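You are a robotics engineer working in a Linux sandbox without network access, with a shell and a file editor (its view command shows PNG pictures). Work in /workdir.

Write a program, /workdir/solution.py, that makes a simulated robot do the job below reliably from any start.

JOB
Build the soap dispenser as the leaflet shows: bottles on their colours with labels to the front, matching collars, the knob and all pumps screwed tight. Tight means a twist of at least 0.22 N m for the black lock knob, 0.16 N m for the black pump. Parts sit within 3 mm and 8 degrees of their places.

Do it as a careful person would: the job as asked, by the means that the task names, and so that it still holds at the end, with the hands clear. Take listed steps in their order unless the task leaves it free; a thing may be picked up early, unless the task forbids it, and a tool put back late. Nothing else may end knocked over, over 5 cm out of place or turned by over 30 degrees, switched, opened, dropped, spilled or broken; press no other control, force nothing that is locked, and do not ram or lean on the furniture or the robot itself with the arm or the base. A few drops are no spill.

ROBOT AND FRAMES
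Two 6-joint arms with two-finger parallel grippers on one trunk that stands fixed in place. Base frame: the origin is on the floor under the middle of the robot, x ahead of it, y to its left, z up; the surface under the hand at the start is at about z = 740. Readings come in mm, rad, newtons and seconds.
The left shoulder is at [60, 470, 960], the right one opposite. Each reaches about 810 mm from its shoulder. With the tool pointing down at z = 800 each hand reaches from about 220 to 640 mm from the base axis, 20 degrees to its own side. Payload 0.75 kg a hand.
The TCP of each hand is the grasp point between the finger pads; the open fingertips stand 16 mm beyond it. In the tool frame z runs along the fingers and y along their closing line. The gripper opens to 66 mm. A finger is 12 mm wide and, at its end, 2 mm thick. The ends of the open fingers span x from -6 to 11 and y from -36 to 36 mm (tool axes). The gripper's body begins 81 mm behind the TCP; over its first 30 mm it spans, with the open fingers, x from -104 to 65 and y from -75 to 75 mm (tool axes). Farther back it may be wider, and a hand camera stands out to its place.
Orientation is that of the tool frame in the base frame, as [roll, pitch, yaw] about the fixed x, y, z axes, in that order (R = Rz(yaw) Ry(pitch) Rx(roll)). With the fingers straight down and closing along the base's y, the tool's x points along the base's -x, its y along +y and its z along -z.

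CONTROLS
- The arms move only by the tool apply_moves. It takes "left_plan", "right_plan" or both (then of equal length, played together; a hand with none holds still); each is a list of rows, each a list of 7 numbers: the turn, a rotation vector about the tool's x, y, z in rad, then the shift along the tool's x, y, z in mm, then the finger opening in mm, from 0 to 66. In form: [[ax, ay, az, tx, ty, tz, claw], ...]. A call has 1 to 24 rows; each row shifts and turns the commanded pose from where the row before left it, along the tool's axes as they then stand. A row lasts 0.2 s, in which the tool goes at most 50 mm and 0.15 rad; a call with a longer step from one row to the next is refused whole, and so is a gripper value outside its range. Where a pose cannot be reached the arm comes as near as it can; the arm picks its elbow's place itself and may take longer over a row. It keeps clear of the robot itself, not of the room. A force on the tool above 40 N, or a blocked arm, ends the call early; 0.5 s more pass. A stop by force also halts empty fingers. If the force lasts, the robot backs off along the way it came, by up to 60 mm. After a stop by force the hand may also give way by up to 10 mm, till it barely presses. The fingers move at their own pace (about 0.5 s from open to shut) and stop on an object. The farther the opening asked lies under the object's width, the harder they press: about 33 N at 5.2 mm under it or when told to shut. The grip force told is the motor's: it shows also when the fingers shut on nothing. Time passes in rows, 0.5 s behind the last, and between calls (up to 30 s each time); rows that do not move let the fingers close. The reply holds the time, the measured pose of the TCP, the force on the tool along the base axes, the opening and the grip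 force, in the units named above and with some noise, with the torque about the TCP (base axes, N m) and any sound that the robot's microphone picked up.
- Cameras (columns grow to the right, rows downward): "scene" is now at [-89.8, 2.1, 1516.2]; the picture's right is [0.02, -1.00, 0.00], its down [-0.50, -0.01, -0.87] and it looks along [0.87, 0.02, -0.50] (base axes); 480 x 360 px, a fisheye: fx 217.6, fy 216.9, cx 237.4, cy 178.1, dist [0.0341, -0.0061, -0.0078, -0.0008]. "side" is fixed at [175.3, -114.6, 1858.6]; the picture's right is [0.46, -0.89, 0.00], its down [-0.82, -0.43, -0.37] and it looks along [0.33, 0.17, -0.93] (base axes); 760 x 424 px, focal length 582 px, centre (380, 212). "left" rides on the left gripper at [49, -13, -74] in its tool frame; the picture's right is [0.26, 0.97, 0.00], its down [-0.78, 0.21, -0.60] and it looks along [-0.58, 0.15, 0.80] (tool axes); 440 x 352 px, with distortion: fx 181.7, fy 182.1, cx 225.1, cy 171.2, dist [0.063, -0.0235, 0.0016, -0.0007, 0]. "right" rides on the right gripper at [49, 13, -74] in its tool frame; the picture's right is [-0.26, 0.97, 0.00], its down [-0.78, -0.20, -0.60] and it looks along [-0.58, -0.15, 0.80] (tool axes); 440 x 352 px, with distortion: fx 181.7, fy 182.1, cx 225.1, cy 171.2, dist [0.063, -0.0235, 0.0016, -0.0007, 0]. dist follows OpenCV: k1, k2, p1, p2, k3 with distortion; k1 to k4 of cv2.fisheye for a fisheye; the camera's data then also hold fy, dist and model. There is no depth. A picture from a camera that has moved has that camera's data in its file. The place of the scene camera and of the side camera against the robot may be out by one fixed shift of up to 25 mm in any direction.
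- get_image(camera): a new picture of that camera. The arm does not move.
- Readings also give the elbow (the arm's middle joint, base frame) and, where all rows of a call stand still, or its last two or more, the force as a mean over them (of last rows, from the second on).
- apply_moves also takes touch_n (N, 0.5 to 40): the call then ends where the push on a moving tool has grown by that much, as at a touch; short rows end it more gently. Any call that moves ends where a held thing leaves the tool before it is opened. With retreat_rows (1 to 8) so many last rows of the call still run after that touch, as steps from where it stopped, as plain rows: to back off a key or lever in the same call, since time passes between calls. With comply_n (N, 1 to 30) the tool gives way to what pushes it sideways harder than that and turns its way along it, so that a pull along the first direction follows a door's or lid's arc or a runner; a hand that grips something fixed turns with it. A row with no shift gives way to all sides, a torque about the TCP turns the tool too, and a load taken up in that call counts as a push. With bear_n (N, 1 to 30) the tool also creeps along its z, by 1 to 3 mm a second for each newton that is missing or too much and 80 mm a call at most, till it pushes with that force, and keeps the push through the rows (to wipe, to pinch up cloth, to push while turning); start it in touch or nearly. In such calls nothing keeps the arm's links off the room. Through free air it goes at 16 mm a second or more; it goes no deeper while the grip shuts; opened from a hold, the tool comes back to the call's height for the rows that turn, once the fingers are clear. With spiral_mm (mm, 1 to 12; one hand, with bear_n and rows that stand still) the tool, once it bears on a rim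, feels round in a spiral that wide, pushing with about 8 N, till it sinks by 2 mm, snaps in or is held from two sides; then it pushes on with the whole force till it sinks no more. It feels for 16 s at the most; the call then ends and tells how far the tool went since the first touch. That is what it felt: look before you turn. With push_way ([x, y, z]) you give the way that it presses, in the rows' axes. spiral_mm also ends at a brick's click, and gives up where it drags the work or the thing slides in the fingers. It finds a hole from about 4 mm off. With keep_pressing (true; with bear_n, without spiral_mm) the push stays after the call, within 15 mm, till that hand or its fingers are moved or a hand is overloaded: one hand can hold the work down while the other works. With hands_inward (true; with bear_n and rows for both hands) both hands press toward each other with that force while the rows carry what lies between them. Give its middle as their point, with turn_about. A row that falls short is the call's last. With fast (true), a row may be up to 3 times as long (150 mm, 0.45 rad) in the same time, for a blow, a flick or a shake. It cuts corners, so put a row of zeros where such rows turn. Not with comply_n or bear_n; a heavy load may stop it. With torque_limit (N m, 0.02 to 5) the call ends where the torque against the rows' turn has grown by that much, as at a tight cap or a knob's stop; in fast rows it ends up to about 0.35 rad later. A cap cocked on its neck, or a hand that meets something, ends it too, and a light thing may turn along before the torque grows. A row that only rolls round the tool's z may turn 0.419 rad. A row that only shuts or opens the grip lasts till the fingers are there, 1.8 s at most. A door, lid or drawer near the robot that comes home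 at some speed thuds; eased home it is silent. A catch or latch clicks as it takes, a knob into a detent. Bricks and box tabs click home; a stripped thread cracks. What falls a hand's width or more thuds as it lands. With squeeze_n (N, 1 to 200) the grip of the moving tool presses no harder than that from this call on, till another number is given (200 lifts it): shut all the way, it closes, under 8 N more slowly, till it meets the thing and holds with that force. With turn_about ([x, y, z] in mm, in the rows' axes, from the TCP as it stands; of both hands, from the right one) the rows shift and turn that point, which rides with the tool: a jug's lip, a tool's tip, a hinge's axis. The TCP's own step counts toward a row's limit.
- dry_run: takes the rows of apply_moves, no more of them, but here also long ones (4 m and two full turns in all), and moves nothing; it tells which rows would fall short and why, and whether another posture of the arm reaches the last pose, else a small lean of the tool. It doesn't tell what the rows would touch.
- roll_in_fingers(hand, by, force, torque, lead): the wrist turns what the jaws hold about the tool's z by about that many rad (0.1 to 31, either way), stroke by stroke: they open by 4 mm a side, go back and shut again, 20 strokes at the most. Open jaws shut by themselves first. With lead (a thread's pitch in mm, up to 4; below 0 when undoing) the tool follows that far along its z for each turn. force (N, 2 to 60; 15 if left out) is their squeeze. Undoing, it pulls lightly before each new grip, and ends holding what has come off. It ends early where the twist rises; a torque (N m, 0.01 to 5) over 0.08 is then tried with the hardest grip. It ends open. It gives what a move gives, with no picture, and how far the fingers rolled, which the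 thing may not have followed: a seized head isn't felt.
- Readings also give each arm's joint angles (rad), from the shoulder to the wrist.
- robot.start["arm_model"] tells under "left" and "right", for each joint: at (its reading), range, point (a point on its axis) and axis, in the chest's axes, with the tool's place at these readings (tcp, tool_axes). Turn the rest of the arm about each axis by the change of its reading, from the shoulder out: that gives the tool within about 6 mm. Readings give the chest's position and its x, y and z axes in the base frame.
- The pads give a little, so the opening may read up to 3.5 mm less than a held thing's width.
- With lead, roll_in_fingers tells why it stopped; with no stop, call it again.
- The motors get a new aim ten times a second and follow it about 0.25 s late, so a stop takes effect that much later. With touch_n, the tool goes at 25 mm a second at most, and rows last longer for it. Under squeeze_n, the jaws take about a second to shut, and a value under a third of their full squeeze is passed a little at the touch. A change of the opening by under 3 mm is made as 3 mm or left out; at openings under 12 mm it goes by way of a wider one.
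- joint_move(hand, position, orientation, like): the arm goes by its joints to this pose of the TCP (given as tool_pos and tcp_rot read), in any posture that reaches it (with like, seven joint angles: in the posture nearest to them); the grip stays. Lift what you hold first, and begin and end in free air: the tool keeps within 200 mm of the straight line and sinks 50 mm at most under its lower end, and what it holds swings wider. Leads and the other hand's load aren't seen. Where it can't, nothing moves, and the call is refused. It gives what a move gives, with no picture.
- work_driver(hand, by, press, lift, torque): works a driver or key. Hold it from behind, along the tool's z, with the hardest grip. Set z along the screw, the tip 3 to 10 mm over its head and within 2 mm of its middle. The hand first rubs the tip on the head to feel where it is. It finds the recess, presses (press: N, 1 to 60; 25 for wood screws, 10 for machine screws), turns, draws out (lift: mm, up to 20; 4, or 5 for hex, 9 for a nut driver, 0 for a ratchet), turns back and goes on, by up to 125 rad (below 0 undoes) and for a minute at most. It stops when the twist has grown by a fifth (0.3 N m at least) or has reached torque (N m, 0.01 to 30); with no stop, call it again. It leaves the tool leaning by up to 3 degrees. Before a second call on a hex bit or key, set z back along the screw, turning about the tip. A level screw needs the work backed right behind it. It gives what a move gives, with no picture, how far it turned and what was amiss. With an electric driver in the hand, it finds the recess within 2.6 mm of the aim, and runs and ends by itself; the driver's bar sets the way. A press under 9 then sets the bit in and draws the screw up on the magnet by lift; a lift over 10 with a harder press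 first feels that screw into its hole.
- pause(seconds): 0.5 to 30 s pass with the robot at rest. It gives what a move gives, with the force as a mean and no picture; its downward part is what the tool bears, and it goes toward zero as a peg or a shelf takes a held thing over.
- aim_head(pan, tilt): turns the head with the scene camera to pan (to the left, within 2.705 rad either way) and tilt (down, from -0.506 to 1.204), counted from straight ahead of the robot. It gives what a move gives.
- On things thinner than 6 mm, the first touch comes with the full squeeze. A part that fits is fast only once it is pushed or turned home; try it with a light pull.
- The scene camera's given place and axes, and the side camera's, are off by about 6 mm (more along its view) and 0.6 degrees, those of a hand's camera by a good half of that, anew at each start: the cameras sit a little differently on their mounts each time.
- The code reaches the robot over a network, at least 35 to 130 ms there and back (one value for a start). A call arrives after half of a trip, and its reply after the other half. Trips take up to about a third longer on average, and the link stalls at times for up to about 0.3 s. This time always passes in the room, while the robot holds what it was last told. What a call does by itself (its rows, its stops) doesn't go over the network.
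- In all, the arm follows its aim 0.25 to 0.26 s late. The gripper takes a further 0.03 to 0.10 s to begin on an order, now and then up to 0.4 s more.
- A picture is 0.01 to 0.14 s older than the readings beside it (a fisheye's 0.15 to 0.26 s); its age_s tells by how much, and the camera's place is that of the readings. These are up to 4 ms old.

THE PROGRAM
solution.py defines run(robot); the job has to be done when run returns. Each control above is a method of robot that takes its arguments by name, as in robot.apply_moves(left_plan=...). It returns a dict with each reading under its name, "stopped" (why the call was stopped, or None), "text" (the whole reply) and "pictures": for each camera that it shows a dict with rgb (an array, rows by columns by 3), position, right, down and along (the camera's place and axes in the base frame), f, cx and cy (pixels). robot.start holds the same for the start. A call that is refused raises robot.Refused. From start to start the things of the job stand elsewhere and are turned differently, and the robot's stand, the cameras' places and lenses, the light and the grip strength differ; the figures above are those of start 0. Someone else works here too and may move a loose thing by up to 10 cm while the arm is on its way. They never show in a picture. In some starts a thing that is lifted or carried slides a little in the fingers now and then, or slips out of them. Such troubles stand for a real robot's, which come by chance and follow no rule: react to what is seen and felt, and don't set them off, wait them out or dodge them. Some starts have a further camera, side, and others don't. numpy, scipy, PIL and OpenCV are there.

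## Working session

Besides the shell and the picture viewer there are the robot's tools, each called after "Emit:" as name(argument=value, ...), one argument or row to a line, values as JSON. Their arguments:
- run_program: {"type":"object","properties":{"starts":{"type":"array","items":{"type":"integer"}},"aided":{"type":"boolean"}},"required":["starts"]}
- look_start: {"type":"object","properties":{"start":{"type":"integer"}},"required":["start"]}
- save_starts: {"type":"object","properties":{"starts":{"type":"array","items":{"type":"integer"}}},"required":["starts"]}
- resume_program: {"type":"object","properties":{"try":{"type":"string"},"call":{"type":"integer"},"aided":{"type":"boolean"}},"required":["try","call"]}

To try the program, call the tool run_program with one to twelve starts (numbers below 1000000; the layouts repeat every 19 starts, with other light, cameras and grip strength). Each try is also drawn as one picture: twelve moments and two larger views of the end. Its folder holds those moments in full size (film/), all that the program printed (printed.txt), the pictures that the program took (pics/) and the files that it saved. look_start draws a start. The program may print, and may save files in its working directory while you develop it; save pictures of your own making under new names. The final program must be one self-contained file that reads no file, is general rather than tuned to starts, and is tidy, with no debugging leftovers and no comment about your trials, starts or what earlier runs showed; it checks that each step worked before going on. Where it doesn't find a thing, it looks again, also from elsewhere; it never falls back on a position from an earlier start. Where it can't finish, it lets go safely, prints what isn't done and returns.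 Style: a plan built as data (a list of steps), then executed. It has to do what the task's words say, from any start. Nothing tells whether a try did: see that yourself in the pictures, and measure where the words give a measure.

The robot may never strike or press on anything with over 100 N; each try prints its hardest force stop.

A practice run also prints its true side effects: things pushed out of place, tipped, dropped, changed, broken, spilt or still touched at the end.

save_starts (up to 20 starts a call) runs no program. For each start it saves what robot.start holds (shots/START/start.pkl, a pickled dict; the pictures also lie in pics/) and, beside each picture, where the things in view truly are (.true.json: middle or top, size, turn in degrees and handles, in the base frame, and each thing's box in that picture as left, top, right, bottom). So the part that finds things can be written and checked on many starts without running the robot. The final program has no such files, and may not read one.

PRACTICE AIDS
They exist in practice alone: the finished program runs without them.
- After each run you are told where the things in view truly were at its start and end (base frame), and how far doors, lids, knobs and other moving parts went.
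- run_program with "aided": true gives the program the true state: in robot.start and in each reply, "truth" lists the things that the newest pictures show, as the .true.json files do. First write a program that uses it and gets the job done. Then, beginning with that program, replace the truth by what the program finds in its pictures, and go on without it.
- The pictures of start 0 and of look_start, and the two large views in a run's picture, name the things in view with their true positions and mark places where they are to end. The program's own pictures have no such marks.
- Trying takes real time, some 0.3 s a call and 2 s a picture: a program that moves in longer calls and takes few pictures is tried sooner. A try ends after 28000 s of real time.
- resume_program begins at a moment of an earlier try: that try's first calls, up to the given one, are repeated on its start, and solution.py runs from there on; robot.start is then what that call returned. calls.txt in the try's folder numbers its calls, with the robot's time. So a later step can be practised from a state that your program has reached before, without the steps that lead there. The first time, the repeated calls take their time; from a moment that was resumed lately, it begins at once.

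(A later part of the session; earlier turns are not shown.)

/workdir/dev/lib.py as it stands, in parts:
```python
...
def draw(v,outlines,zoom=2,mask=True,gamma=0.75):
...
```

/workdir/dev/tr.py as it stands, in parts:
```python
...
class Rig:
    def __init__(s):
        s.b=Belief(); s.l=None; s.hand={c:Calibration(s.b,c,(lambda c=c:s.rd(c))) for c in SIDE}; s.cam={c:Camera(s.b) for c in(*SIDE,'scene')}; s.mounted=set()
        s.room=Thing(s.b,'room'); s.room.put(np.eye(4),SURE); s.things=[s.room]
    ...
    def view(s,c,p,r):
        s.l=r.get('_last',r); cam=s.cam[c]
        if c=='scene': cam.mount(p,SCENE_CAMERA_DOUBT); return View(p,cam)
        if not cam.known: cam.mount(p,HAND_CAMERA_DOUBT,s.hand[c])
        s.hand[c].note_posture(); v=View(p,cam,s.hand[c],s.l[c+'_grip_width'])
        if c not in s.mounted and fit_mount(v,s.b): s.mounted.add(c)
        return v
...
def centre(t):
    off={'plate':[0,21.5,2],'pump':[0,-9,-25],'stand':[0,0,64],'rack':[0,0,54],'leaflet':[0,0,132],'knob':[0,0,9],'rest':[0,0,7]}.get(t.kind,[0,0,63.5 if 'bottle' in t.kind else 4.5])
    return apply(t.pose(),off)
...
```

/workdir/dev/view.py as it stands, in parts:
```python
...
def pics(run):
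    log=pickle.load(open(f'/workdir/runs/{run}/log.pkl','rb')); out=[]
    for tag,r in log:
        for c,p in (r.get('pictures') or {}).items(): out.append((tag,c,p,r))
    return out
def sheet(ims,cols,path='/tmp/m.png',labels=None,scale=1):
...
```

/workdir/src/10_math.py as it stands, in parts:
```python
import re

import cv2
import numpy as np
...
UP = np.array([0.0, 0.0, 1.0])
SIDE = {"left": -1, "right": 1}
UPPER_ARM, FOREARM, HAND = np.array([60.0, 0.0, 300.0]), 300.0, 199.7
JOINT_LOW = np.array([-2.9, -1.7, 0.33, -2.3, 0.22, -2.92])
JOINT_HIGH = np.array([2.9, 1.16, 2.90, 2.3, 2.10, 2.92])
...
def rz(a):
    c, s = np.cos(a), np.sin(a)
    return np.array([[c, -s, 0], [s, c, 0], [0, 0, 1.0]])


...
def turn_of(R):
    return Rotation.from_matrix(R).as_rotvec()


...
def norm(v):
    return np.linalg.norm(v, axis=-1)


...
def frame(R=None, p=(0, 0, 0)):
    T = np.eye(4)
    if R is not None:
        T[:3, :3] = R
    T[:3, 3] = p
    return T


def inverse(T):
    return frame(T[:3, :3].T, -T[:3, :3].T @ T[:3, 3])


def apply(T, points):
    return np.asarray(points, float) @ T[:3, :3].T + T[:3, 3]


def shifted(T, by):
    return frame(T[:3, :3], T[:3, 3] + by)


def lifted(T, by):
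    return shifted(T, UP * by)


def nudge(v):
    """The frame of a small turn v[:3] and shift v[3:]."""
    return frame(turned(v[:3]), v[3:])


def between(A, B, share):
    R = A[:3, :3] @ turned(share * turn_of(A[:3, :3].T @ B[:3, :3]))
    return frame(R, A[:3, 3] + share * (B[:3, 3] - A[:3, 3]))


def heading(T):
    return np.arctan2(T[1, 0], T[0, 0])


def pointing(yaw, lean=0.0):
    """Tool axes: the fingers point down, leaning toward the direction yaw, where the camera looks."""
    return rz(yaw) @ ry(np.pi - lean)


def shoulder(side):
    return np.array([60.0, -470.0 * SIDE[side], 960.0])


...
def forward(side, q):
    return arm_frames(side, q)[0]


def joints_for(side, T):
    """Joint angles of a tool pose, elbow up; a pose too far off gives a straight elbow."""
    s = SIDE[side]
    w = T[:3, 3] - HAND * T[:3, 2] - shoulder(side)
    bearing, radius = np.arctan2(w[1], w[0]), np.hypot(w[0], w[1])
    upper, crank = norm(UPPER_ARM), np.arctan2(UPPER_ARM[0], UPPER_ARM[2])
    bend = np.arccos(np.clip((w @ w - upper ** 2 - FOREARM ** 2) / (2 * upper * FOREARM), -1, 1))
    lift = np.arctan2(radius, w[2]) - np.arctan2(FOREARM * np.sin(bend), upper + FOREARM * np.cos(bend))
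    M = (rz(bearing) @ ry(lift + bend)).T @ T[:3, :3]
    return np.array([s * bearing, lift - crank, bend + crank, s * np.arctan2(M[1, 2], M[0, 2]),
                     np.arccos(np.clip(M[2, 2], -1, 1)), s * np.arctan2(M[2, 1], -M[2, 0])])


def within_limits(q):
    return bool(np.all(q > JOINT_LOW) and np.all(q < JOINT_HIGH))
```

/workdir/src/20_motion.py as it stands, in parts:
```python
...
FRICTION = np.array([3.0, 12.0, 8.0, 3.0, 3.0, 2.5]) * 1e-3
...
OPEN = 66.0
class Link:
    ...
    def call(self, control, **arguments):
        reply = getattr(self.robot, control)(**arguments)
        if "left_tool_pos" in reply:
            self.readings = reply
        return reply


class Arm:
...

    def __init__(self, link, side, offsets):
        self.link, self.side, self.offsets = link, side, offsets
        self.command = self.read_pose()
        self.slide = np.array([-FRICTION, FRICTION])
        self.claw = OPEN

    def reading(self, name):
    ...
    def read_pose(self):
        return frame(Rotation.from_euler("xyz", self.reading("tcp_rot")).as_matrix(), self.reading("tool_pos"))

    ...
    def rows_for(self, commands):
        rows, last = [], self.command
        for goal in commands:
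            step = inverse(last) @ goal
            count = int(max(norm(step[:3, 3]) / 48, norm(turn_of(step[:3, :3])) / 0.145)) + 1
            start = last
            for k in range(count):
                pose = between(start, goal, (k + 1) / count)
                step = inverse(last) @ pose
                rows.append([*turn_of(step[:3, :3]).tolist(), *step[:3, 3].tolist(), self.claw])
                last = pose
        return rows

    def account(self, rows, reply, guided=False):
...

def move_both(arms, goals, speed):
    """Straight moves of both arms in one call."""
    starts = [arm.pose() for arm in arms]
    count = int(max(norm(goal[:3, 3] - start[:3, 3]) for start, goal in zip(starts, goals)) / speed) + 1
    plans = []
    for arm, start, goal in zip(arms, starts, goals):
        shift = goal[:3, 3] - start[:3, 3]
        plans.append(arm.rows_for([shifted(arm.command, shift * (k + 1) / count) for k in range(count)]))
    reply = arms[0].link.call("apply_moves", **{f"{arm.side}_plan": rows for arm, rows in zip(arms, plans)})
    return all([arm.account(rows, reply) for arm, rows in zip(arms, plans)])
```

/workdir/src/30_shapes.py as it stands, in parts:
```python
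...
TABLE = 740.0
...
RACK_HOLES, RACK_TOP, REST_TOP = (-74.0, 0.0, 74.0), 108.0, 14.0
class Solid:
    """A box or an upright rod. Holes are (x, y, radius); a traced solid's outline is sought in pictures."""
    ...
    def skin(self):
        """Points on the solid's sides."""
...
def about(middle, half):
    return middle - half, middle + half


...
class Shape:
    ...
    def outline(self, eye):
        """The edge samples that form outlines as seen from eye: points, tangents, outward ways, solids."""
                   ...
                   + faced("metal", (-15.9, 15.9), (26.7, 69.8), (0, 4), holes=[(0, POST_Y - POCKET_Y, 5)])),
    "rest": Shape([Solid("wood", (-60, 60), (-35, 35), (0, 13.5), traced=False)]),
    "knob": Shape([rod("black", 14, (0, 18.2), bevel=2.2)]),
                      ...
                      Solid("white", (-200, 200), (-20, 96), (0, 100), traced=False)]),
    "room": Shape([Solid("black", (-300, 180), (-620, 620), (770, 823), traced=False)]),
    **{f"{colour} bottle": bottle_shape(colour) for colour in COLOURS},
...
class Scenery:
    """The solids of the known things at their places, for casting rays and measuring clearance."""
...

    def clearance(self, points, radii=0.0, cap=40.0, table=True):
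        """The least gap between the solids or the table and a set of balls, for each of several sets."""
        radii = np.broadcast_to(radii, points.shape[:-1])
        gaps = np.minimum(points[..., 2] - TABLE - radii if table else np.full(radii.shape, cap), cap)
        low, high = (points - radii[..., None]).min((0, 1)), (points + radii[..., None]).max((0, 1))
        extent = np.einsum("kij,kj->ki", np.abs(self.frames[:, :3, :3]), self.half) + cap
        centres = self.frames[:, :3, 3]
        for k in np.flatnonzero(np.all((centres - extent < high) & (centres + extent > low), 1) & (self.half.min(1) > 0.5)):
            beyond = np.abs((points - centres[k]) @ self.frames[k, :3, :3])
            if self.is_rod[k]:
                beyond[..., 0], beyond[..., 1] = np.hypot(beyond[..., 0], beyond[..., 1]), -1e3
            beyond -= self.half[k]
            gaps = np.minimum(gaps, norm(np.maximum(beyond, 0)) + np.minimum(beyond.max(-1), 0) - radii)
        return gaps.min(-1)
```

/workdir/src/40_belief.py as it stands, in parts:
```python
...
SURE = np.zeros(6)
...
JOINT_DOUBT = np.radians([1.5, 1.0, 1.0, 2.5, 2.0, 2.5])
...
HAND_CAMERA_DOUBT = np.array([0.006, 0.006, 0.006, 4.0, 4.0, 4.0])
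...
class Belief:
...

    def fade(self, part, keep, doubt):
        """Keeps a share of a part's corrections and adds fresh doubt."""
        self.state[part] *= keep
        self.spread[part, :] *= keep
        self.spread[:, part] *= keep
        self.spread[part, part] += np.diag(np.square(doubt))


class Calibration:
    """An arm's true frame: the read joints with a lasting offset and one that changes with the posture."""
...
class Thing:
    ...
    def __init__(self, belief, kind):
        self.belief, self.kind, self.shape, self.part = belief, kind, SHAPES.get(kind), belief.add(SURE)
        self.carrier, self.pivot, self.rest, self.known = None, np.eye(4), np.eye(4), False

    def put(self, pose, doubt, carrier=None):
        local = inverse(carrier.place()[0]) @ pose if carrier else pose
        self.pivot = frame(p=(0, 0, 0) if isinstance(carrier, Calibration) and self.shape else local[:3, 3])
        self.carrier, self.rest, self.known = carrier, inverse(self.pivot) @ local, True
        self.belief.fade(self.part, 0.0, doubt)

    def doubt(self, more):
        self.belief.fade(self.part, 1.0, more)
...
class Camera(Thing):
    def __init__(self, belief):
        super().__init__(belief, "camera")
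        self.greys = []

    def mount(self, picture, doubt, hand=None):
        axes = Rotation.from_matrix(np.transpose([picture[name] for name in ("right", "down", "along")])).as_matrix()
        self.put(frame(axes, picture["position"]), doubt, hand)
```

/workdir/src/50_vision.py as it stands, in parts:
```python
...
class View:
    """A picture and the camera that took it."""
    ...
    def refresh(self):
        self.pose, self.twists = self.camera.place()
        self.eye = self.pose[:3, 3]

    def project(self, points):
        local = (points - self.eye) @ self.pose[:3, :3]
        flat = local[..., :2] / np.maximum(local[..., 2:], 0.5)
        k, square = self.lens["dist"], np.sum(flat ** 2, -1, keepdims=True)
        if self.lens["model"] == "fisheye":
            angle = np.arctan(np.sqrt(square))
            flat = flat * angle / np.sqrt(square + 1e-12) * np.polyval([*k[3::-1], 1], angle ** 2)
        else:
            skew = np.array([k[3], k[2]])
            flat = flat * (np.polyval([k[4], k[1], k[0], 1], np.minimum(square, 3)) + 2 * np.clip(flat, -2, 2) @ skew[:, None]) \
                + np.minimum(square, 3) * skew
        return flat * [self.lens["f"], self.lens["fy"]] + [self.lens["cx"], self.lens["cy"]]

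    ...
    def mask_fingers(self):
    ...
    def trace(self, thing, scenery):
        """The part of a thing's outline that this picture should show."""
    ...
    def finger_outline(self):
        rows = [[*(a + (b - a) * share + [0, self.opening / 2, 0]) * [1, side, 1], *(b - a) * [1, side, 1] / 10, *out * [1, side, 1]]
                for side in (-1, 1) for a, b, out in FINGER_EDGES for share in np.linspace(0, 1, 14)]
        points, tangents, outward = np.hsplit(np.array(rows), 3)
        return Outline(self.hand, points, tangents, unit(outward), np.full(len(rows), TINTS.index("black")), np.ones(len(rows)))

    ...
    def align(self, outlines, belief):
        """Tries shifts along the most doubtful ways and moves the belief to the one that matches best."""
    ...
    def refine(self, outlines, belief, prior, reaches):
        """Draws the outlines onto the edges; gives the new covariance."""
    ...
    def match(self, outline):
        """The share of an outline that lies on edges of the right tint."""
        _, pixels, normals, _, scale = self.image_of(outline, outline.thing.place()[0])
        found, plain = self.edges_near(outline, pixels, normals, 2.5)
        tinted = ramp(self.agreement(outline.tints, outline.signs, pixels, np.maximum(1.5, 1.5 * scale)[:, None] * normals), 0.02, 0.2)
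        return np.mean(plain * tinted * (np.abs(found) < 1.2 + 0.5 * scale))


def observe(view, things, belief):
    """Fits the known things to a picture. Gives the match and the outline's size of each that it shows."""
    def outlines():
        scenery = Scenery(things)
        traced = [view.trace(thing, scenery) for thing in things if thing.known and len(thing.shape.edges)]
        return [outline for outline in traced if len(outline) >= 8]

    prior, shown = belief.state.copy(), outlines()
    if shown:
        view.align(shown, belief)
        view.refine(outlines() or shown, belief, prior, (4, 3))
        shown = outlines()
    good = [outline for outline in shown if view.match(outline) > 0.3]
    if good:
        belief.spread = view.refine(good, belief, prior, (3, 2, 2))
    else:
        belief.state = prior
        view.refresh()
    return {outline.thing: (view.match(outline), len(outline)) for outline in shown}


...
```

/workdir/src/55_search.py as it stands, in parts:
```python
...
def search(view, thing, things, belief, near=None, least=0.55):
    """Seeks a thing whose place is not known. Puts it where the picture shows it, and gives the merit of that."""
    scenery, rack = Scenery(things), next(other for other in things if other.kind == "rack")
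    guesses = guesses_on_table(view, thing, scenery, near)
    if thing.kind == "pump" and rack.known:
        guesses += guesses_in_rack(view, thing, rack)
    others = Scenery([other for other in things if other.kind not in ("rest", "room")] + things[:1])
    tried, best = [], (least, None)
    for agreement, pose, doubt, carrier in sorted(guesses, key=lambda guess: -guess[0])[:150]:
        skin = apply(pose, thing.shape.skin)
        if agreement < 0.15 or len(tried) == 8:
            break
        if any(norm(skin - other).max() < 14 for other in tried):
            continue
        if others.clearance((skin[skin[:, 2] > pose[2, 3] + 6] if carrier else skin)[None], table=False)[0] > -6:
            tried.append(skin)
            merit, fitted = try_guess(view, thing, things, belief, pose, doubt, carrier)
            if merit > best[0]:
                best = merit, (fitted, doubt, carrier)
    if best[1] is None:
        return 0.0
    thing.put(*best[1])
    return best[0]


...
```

```bash
cd /workdir && python - <<'EOF'
p='src/10_math.py'; s=open(p).read()
a=s.index('def joints_for'); 
s=s[:a]+'''def joints_for(side, T):
    """Joint angles of tool poses, elbow up; a pose too far off gives a straight elbow."""
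    s = SIDE[side]
    w = T[..., :3, 3] - HAND * T[..., :3, 2] - shoulder(side)
    bearing, radius = np.arctan2(w[..., 1], w[..., 0]), norm(w[..., :2])
    upper, crank = norm(UPPER_ARM), np.arctan2(UPPER_ARM[0], UPPER_ARM[2])
    bend = np.arccos(np.clip((norm(w) ** 2 - upper ** 2 - FOREARM ** 2) / (2 * upper * FOREARM), -1, 1))
    lift = np.arctan2(radius, w[..., 2]) - np.arctan2(FOREARM * np.sin(bend), upper + FOREARM * np.cos(bend))
    out = np.stack([np.cos(bearing), np.sin(bearing), 0 * bearing], -1)
    cos, sin = np.cos(lift + bend)[..., None], np.sin(lift + bend)[..., None]
    M = np.stack([cos * out - sin * UP, out @ rz(-np.pi / 2), sin * out + cos * UP], -2) @ T[..., :3, :3]
    return np.stack([s * bearing, lift - crank, bend + crank, s * np.arctan2(M[..., 1, 2], M[..., 0, 2]),
                     np.arccos(np.clip(M[..., 2, 2], -1, 1)), s * np.arctan2(M[..., 2, 1], -M[..., 2, 0])], -1)


def within_limits(q):
    return bool(np.all(q > JOINT_LOW) and np.all(q < JOINT_HIGH))
'''
s=s.replace('''def apply(T, points):
    return np.asarray(points, float) @ T[:3, :3].T + T[:3, 3]


def shifted(T, by):
    return frame(T[:3, :3], T[:3, 3] + by)


def lifted(T, by):
    return shifted(T, UP * by)
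''','''def apply(T, points):
    return np.asarray(points, float) @ T[:3, :3].T + T[:3, 3]


def apply_each(poses, points):
    return points @ np.swapaxes(poses[..., :3, :3], -1, -2) + poses[..., None, :3, 3]


def shifted(T, by):
    T = T.copy()
    T[..., :3, 3] += by
    return T


def lifted(T, by):
    return shifted(T, UP * by)


def backed(T, by):
    """A tool pose drawn back along the fingers."""
    return shifted(T, -by * T[..., :3, 2])


def spun(T, centre, angle):
    """A pose turned about the upright axis through centre."""
    return frame(rz(angle), centre - rz(angle) @ centre) @ T


def apart(A, B):
    """The distance and the angle between two poses."""
    return norm(A[:3, 3] - B[:3, 3]), norm(turn_of(A[:3, :3].T @ B[:3, :3]))
''')
s=s.replace('import re\n\n','')
open(p,'w').write(s)

p='src/20_motion.py'; s=open(p).read()
s=s.replace('''    def __init__(self, link, side, offsets):
        self.link, self.side, self.offsets = link, side, offsets
        self.command = self.read_pose()
        self.slide = np.array([-FRICTION, FRICTION])
        self.claw = OPEN
''','''    def __init__(self, link, side, belief):
        self.link, self.side = link, side
        self.hand, self.camera = Calibration(belief, side, self.read_joints), Camera(belief)
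        self.camera.mount(link.readings["pictures"][side], HAND_CAMERA_DOUBT, self.hand)
        self.command, self.claw, self.parked = self.read_pose(), OPEN, False
        self.slide = np.array([-FRICTION, FRICTION])

    def offsets(self):
        return self.hand.offsets()
''')
s=s.replace('''            count = int(max(norm(step[:3, 3]) / 48, norm(turn_of(step[:3, :3])) / 0.145)) + 1
            start = last
            for k in range(count):
                pose = between(start, goal, (k + 1) / count)
                step = inverse(last) @ pose
                rows.append([*turn_of(step[:3, :3]).tolist(), *step[:3, 3].tolist(), self.claw])
                last = pose
        return rows
''','''            turn = turn_of(step[:3, :3])
            if norm(step[:3, 3]) < 1e-3 and norm(turn[:2]) < 1e-5:
                count = int(abs(turn[2]) / 0.41) + 1
                rows += [[0.0, 0.0, float(turn[2]) / count, 0.0, 0.0, 0.0, self.claw]] * count
            else:
                count = int(max(norm(step[:3, 3]) / 48, norm(turn) / 0.145)) + 1
                poses = [between(last, goal, k / count) for k in range(count + 1)]
                steps = [inverse(a) @ b for a, b in zip(poses, poses[1:])]
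                rows += [[*turn_of(step[:3, :3]).tolist(), *step[:3, 3].tolist(), self.claw] for step in steps]
            last = goal
        return rows
''')
s=s[:s.index('\n\ndef move_both')]
s+='''
    def refuses(self, path):
        """Whether the robot would stop short anywhere along a joint path."""
        poses = [self.command] + [forward(self.side, q - self.offsets()) for q in path]
        steps = [inverse(a) @ b for a, b in zip(poses, poses[1:])]
        rows = [[*turn_of(step[:3, :3]).tolist(), *step[:3, 3].tolist(), self.claw] for step in steps]
        return "short" in self.link.call("dry_run", **{f"{self.side}_plan": rows})["text"]
'''
open(p,'w').write(s)

p='src/30_shapes.py'; s=open(p).read()
a=s.index('    def clearance(')
s=s[:a]+'''    def gaps(self, points, radii=0.0, cap=30.0, floor=TABLE):
        """How far balls are from the nearest solid or the table, up to cap."""
        radii = np.broadcast_to(radii, points.shape[:-1]).ravel()
        flat = points.reshape(-1, 3)
        gaps = np.minimum(flat[:, 2] - floor - radii, cap)
        low, high = (flat - radii[:, None]).min(0), (flat + radii[:, None]).max(0)
        extent = np.einsum("kij,kj->ki", np.abs(self.frames[:, :3, :3]), self.half) + cap
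        centres = self.frames[:, :3, 3]
        for k in np.flatnonzero(np.all((centres - extent < high) & (centres + extent > low), 1) & (self.half.min(1) > 0.5)):
            near = np.flatnonzero(flat[:, 2] - radii < centres[k, 2] + extent[k, 2])
            beyond = np.abs((flat[near] - centres[k]) @ self.frames[k, :3, :3])
            if self.is_rod[k]:
                beyond[:, 0], beyond[:, 1] = np.hypot(beyond[:, 0], beyond[:, 1]), -1e3
            beyond -= self.half[k]
            gaps[near] = np.minimum(gaps[near], norm(np.maximum(beyond, 0)) + np.minimum(beyond.max(1), 0) - radii[near])
        return gaps.reshape(points.shape[:-1])
'''
s=s.replace('''Shape([Solid("wood", (-60, 60), (-35, 35), (0, 13.5), traced=False)])''','''Shape([Solid("wood", about(x, 8), (-35, 35), (0, REST_TOP - 0.5), traced=False) for x in (-52, 52)])''')
s=s.replace('(770, 823), traced=False','(770, 828), traced=False')
open(p,'w').write(s)

p='src/40_belief.py'; s=open(p).read()
s=s.replace('''    def fade(self''','''    def saved(self):
        return self.state.copy(), self.spread.copy()

    def restore(self, saved):
        self.state, self.spread = saved[0].copy(), saved[1].copy()

    def fade(self''')
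s=s.replace('''        self.carrier, self.pivot, self.rest, self.known = None, np.eye(4), np.eye(4), False

    def put(''','''        self.carrier, self.pivot, self.rest, self.known = None, np.eye(4), np.eye(4), False
        self.slack, self.fixed, self.astray, self.votes = SURE, False, False, np.zeros(4)

    def put(''')
s=s.replace('''        self.belief.fade(self.part, 0.0, doubt)

    def doubt''','''        self.slack, self.astray = doubt, False
        self.belief.fade(self.part, 0.0, doubt)

    def doubt''')
s=s.replace('''        self.greys = []
''','''        self.greys, self.mounted = [], False
''')
open(p,'w').write(s)

p='src/50_vision.py'; s=open(p).read()
s=s.replace('''    def project(self, points):
        local = (points - self.eye) @ self.pose[:3, :3]
        flat =''','''    def project(self, points):
        return self.through_lens((points - self.eye) @ self.pose[:3, :3])

    def through_lens(self, local):
        flat =''')
a=s.index('def observe(')
s=s[:a]+'''def fit(view, sought, things, belief, least=0.45):
    """Fits things to a picture. Gives the match and the outline's size of each that the picture should show."""
    def outlines():
        scenery = Scenery(things)
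        return [outline for outline in (view.trace(thing, scenery) for thing in sought) if len(outline) >= 8]

    view.refresh()
    prior, shown = belief.state.copy(), outlines()
    if shown:
        view.align(shown, belief)
        view.refine(outlines() or shown, belief, prior, (6, 4, 3))
        shown = outlines()
    good = [outline for outline in shown if view.match(outline) > least]
    if good:
        belief.spread = view.refine(good, belief, prior, (3, 2, 2))
    else:
        belief.state = prior
        view.refresh()
    return {outline.thing: (view.match(outline), len(outline)) for outline in shown}


def quality(seen):
    return sum(match * size ** 0.5 for match, size in seen.values()) / (sum(size ** 0.5 for _, size in seen.values()) + 2)


def refit(view, seen, sought, things, belief, start, doubts, gain):
    """Fits again from start with more doubt, and keeps that only where it matches clearly better."""
    kept = belief.saved()
    belief.restore(start)
    for part, doubt in doubts:
        belief.fade(part, 1.0, doubt)
    again = fit(view, sought, things, belief)
    if quality(again) > max(0.55, quality({thing: seen[thing] for thing in sought if thing in seen}) + gain):
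        return {**{thing: seen[thing] for thing in seen if thing not in sought}, **again}
    belief.restore(kept)
    view.refresh()
    return seen


def observe(view, things, belief):
    """Fits the known things to a picture, allowing for a camera or single things that are farther off than believed."""
    sought = [thing for thing in things if thing.known and len(thing.shape.edges) and not (view.hand and thing.kind == "leaflet")]
    start = belief.saved()
    seen = fit(view, sought, things, belief)
    if view.hand and seen and quality(seen) < 0.65:
        doubts = [(view.hand.lasting, 0.4 * JOINT_DOUBT)] + [(thing.part, 0.3 * thing.slack) for thing in seen]
        seen = refit(view, seen, sought, things, belief, start, doubts, 0.1)
    for thing in sought:
        family = [other for other in sought if thing in (other, other.carrier)]
        for scale in (1, 3.5):
            shown = {other: seen[other] for other in family if other in seen}
            if sum(size for _, size in shown.values()) > 20 and quality(shown) < 0.5:
                doubts = [(thing.part, scale * thing.slack * [1, 1, 1, 1, 1, 1 / scale])]
                seen = refit(view, seen, family, things, belief, belief.saved(), doubts, 0.2)
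    return seen


def fit_mount(view, belief):
    """Finds where the hand's camera sits from the open fingers in its picture."""
    prior, fingers = belief.state.copy(), view.finger_outline()
    view.clear[:] = 1
    view.align([fingers], belief)
    spread = view.refine([fingers], belief, prior, (8, 6, 4, 3, 2))
    found = view.match(fingers) > 0.85
    belief.state, belief.spread = (belief.state, spread) if found else (prior, belief.spread)
    view.refresh()
    view.mask_fingers()
    return found
'''
open(p,'w').write(s)

p='src/55_search.py'; s=open(p).read()
s=s.replace("others.clearance((skin[skin[:, 2] > pose[2, 3] + 6] if carrier else skin)[None], table=False)[0] > -6","others.gaps(skin[skin[:, 2] > pose[2, 3] + 6] if carrier else skin, floor=0).min() > -6")
open(p,'w').write(s)
EOF
cd dev && export OMP_NUM_THREADS=1 OPENBLAS_NUM_THREADS=1 && cat > t5.py <<'EOF'
from tr import *
from multiprocessing import Pool
RUNS=[r.split('/')[-1] for r in sorted(glob.glob('/workdir/runs/024_*'))]
def one(run):
    out=[]; ims=[]
    for side in SIDE:
        res=[]
        for t,c,p,r in pics(run):
            if c!=side: continue
            g=Rig(); g.l=r.get('_last',r); cam=g.cam[c]; cam.mount(p,HAND_CAMERA_DOUBT,g.hand[c]); v=View(p,cam,g.hand[c],66)
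            f=v.finger_outline(); v.clear[:]=1; prior=g.b.state.copy(); v.align([f],g.b); sp=v.refine([f],g.b,prior,(8,6,4,3,2)); res.append([v.match(f),*g.b.state[cam.part][3:],*np.degrees(g.b.state[cam.part][:3])])
            if run=='024_start15' and c=='left': ims.append(draw(v,[f],1))
        res=np.array(res); med=np.median(res,0)
        print(run,side,med,'match',res[:,0],'dev',norm(res[:,1:4]-med[1:4]),flush=True)
    if ims: sheet(ims,3)
if __name__=='__main__': Pool(2).map(one,RUNS,1)
EOF
python t5.py
```

```text
024_start0 left [ 1.    1.46  2.4  -3.66 -0.13 -0.12 -0.04] match [0.99 1.   1.   1.   1.   0.68] dev [0.21 0.54 0.6  0.27 0.91 1.45]
024_start1 left [ 0.99 -3.72 -0.21  2.56 -0.23 -0.05  0.09] match [0.99 1.   1.   1.   0.96 0.71] dev [0.36 0.36 0.94 0.43 0.83 1.41]
024_start0 right [ 0.97 -2.39 -1.24  0.16 -0.14 -0.08  0.21] match [1.   0.98 1.   0.86 0.96 0.84] dev [0.36 0.19 0.51 0.62 0.76 0.78]
024_start1 right [ 0.99 -4.44  0.73  7.29 -0.12 -0.01  0.21] match [0.99 1.   1.   0.97 1.   0.89] dev [0.32 0.41 0.79 0.3  0.35 1.04]
024_start11 left [ 0.96 -0.84  3.22  3.47 -0.16  0.01 -0.02] match [0.99 1.   0.99 0.94 0.88 0.71] dev [0.35 0.35 1.   0.53 0.79 1.67]
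024_start12 left [ 0.98 -4.06 -1.6   4.65  0.17 -0.03 -0.31] match [0.95 1.   0.99 0.97 1.   0.82] dev [0.82 0.28 0.83 0.57 0.69 1.57]
024_start11 right [ 0.98  0.41 -1.78 -0.23  0.16 -0.07 -0.06] match [0.98 0.98 0.99 1.   0.99 0.84] dev [0.27 0.43 0.36 0.06 0.38 0.7 ]
024_start12 right [ 1.   -2.55  0.8  -2.75  0.29 -0.06 -0.23] match [1.   1.   1.   0.94 1.   0.81] dev [0.32 0.19 0.35 0.48 0.58 0.81]
024_start15 left [ 0.64 -9.1   2.78  5.91  0.36 -0.04 -0.37] match [0.74 0.67 0.68 0.61 0.53 0.45] dev [1.17 6.21 1.15 3.19 1.96 1.17]
024_start17 left [ 1.    0.58 -4.42 -6.66  0.07 -0.   -0.04] match [1.   1.   1.   0.99 1.   0.79] dev [0.37 0.43 0.86 0.61 0.59 1.98]
024_start15 right [ 0.94 -0.38  0.13  3.9  -0.08 -0.07  0.14] match [0.83 0.92 0.98 0.95 0.98 0.8 ] dev [0.3  0.27 0.45 0.55 0.52 0.52]
024_start17 right [ 1.    0.65 -0.72 -3.   -0.06 -0.03  0.12] match [1.   1.   1.   0.88 1.   0.82] dev [0.33 0.31 0.74 0.36 0.36 1.17]
024_start18 left [ 1.    1.73 -0.56 -3.51 -0.01 -0.07 -0.13] match [1.   1.   1.   1.   1.   0.79] dev [0.45 0.56 1.51 0.23 0.9  1.9 ]
024_start2 left [ 0.99  3.06  0.56 -5.44 -0.21  0.    0.14] match [0.99 1.   0.99 0.99 1.   0.69] dev [0.08 0.24 1.11 0.21 0.28 1.79]
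024_start18 right [ 1.   -0.22 -2.5  -2.79  0.06 -0.08 -0.02] match [1.   1.   1.   0.93 1.   0.84] dev [0.21 0.18 0.86 0.27 0.69 1.37]
024_start2 right [ 0.97  2.98  1.02 -2.15 -0.11  0.03  0.05] match [0.79 0.95 0.99 0.99 1.   0.77] dev [0.88 0.2  0.51 0.17 0.72 0.79]
024_start4 left [ 0.99 -4.2   0.49  0.98 -0.17 -0.05  0.04] match [1.   0.99 1.   0.96 1.   0.8 ] dev [0.61 0.36 1.52 0.35 0.41 2.01]
024_start5 left [ 0.97  4.    4.25 -0.95  0.03  0.01 -0.21] match [0.84 0.99 0.96 0.99 0.99 0.74] dev [0.49 0.52 1.16 0.73 0.67 1.89]
024_start4 right [ 0.94 -3.23  2.06 -1.86  0.16 -0.12 -0.1 ] match [0.82 0.99 0.89 0.98 0.99 0.85] dev [1.83 0.35 0.4  0.41 0.16 0.89]
024_start5 right [ 0.98 -3.14 -2.12  1.23  0.04 -0.05 -0.06] match [0.99 0.99 1.   0.84 0.97 0.8 ] dev [0.31 0.35 0.95 0.14 0.33 1.3 ]
024_start8 left [ 0.99 -1.96 -2.75 -3.96  0.15 -0.15 -0.29] match [1.   1.   0.99 0.93 0.99 0.8 ] dev [0.42 0.35 1.75 0.33 0.78 2.  ]
024_start9 left [ 0.96  2.95  1.54 -3.76 -0.21  0.02  0.01] match [0.93 0.92 0.99 0.99 1.   0.79] dev [0.35 0.41 0.97 0.64 0.4  1.43]
024_start8 right [ 0.92  1.97  2.18  1.29 -0.08  0.02  0.18] match [0.84 0.92 0.93 0.98 0.98 0.83] dev [0.28 0.45 0.91 0.25 0.32 1.13]
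024_start9 right [ 0.94  2.73 -6.25 -3.24 -0.03  0.01  0.25] match [1.   0.95 0.94 0.92 0.98 0.68] dev [0.19 0.51 0.57 0.46 0.44 0.87]
```

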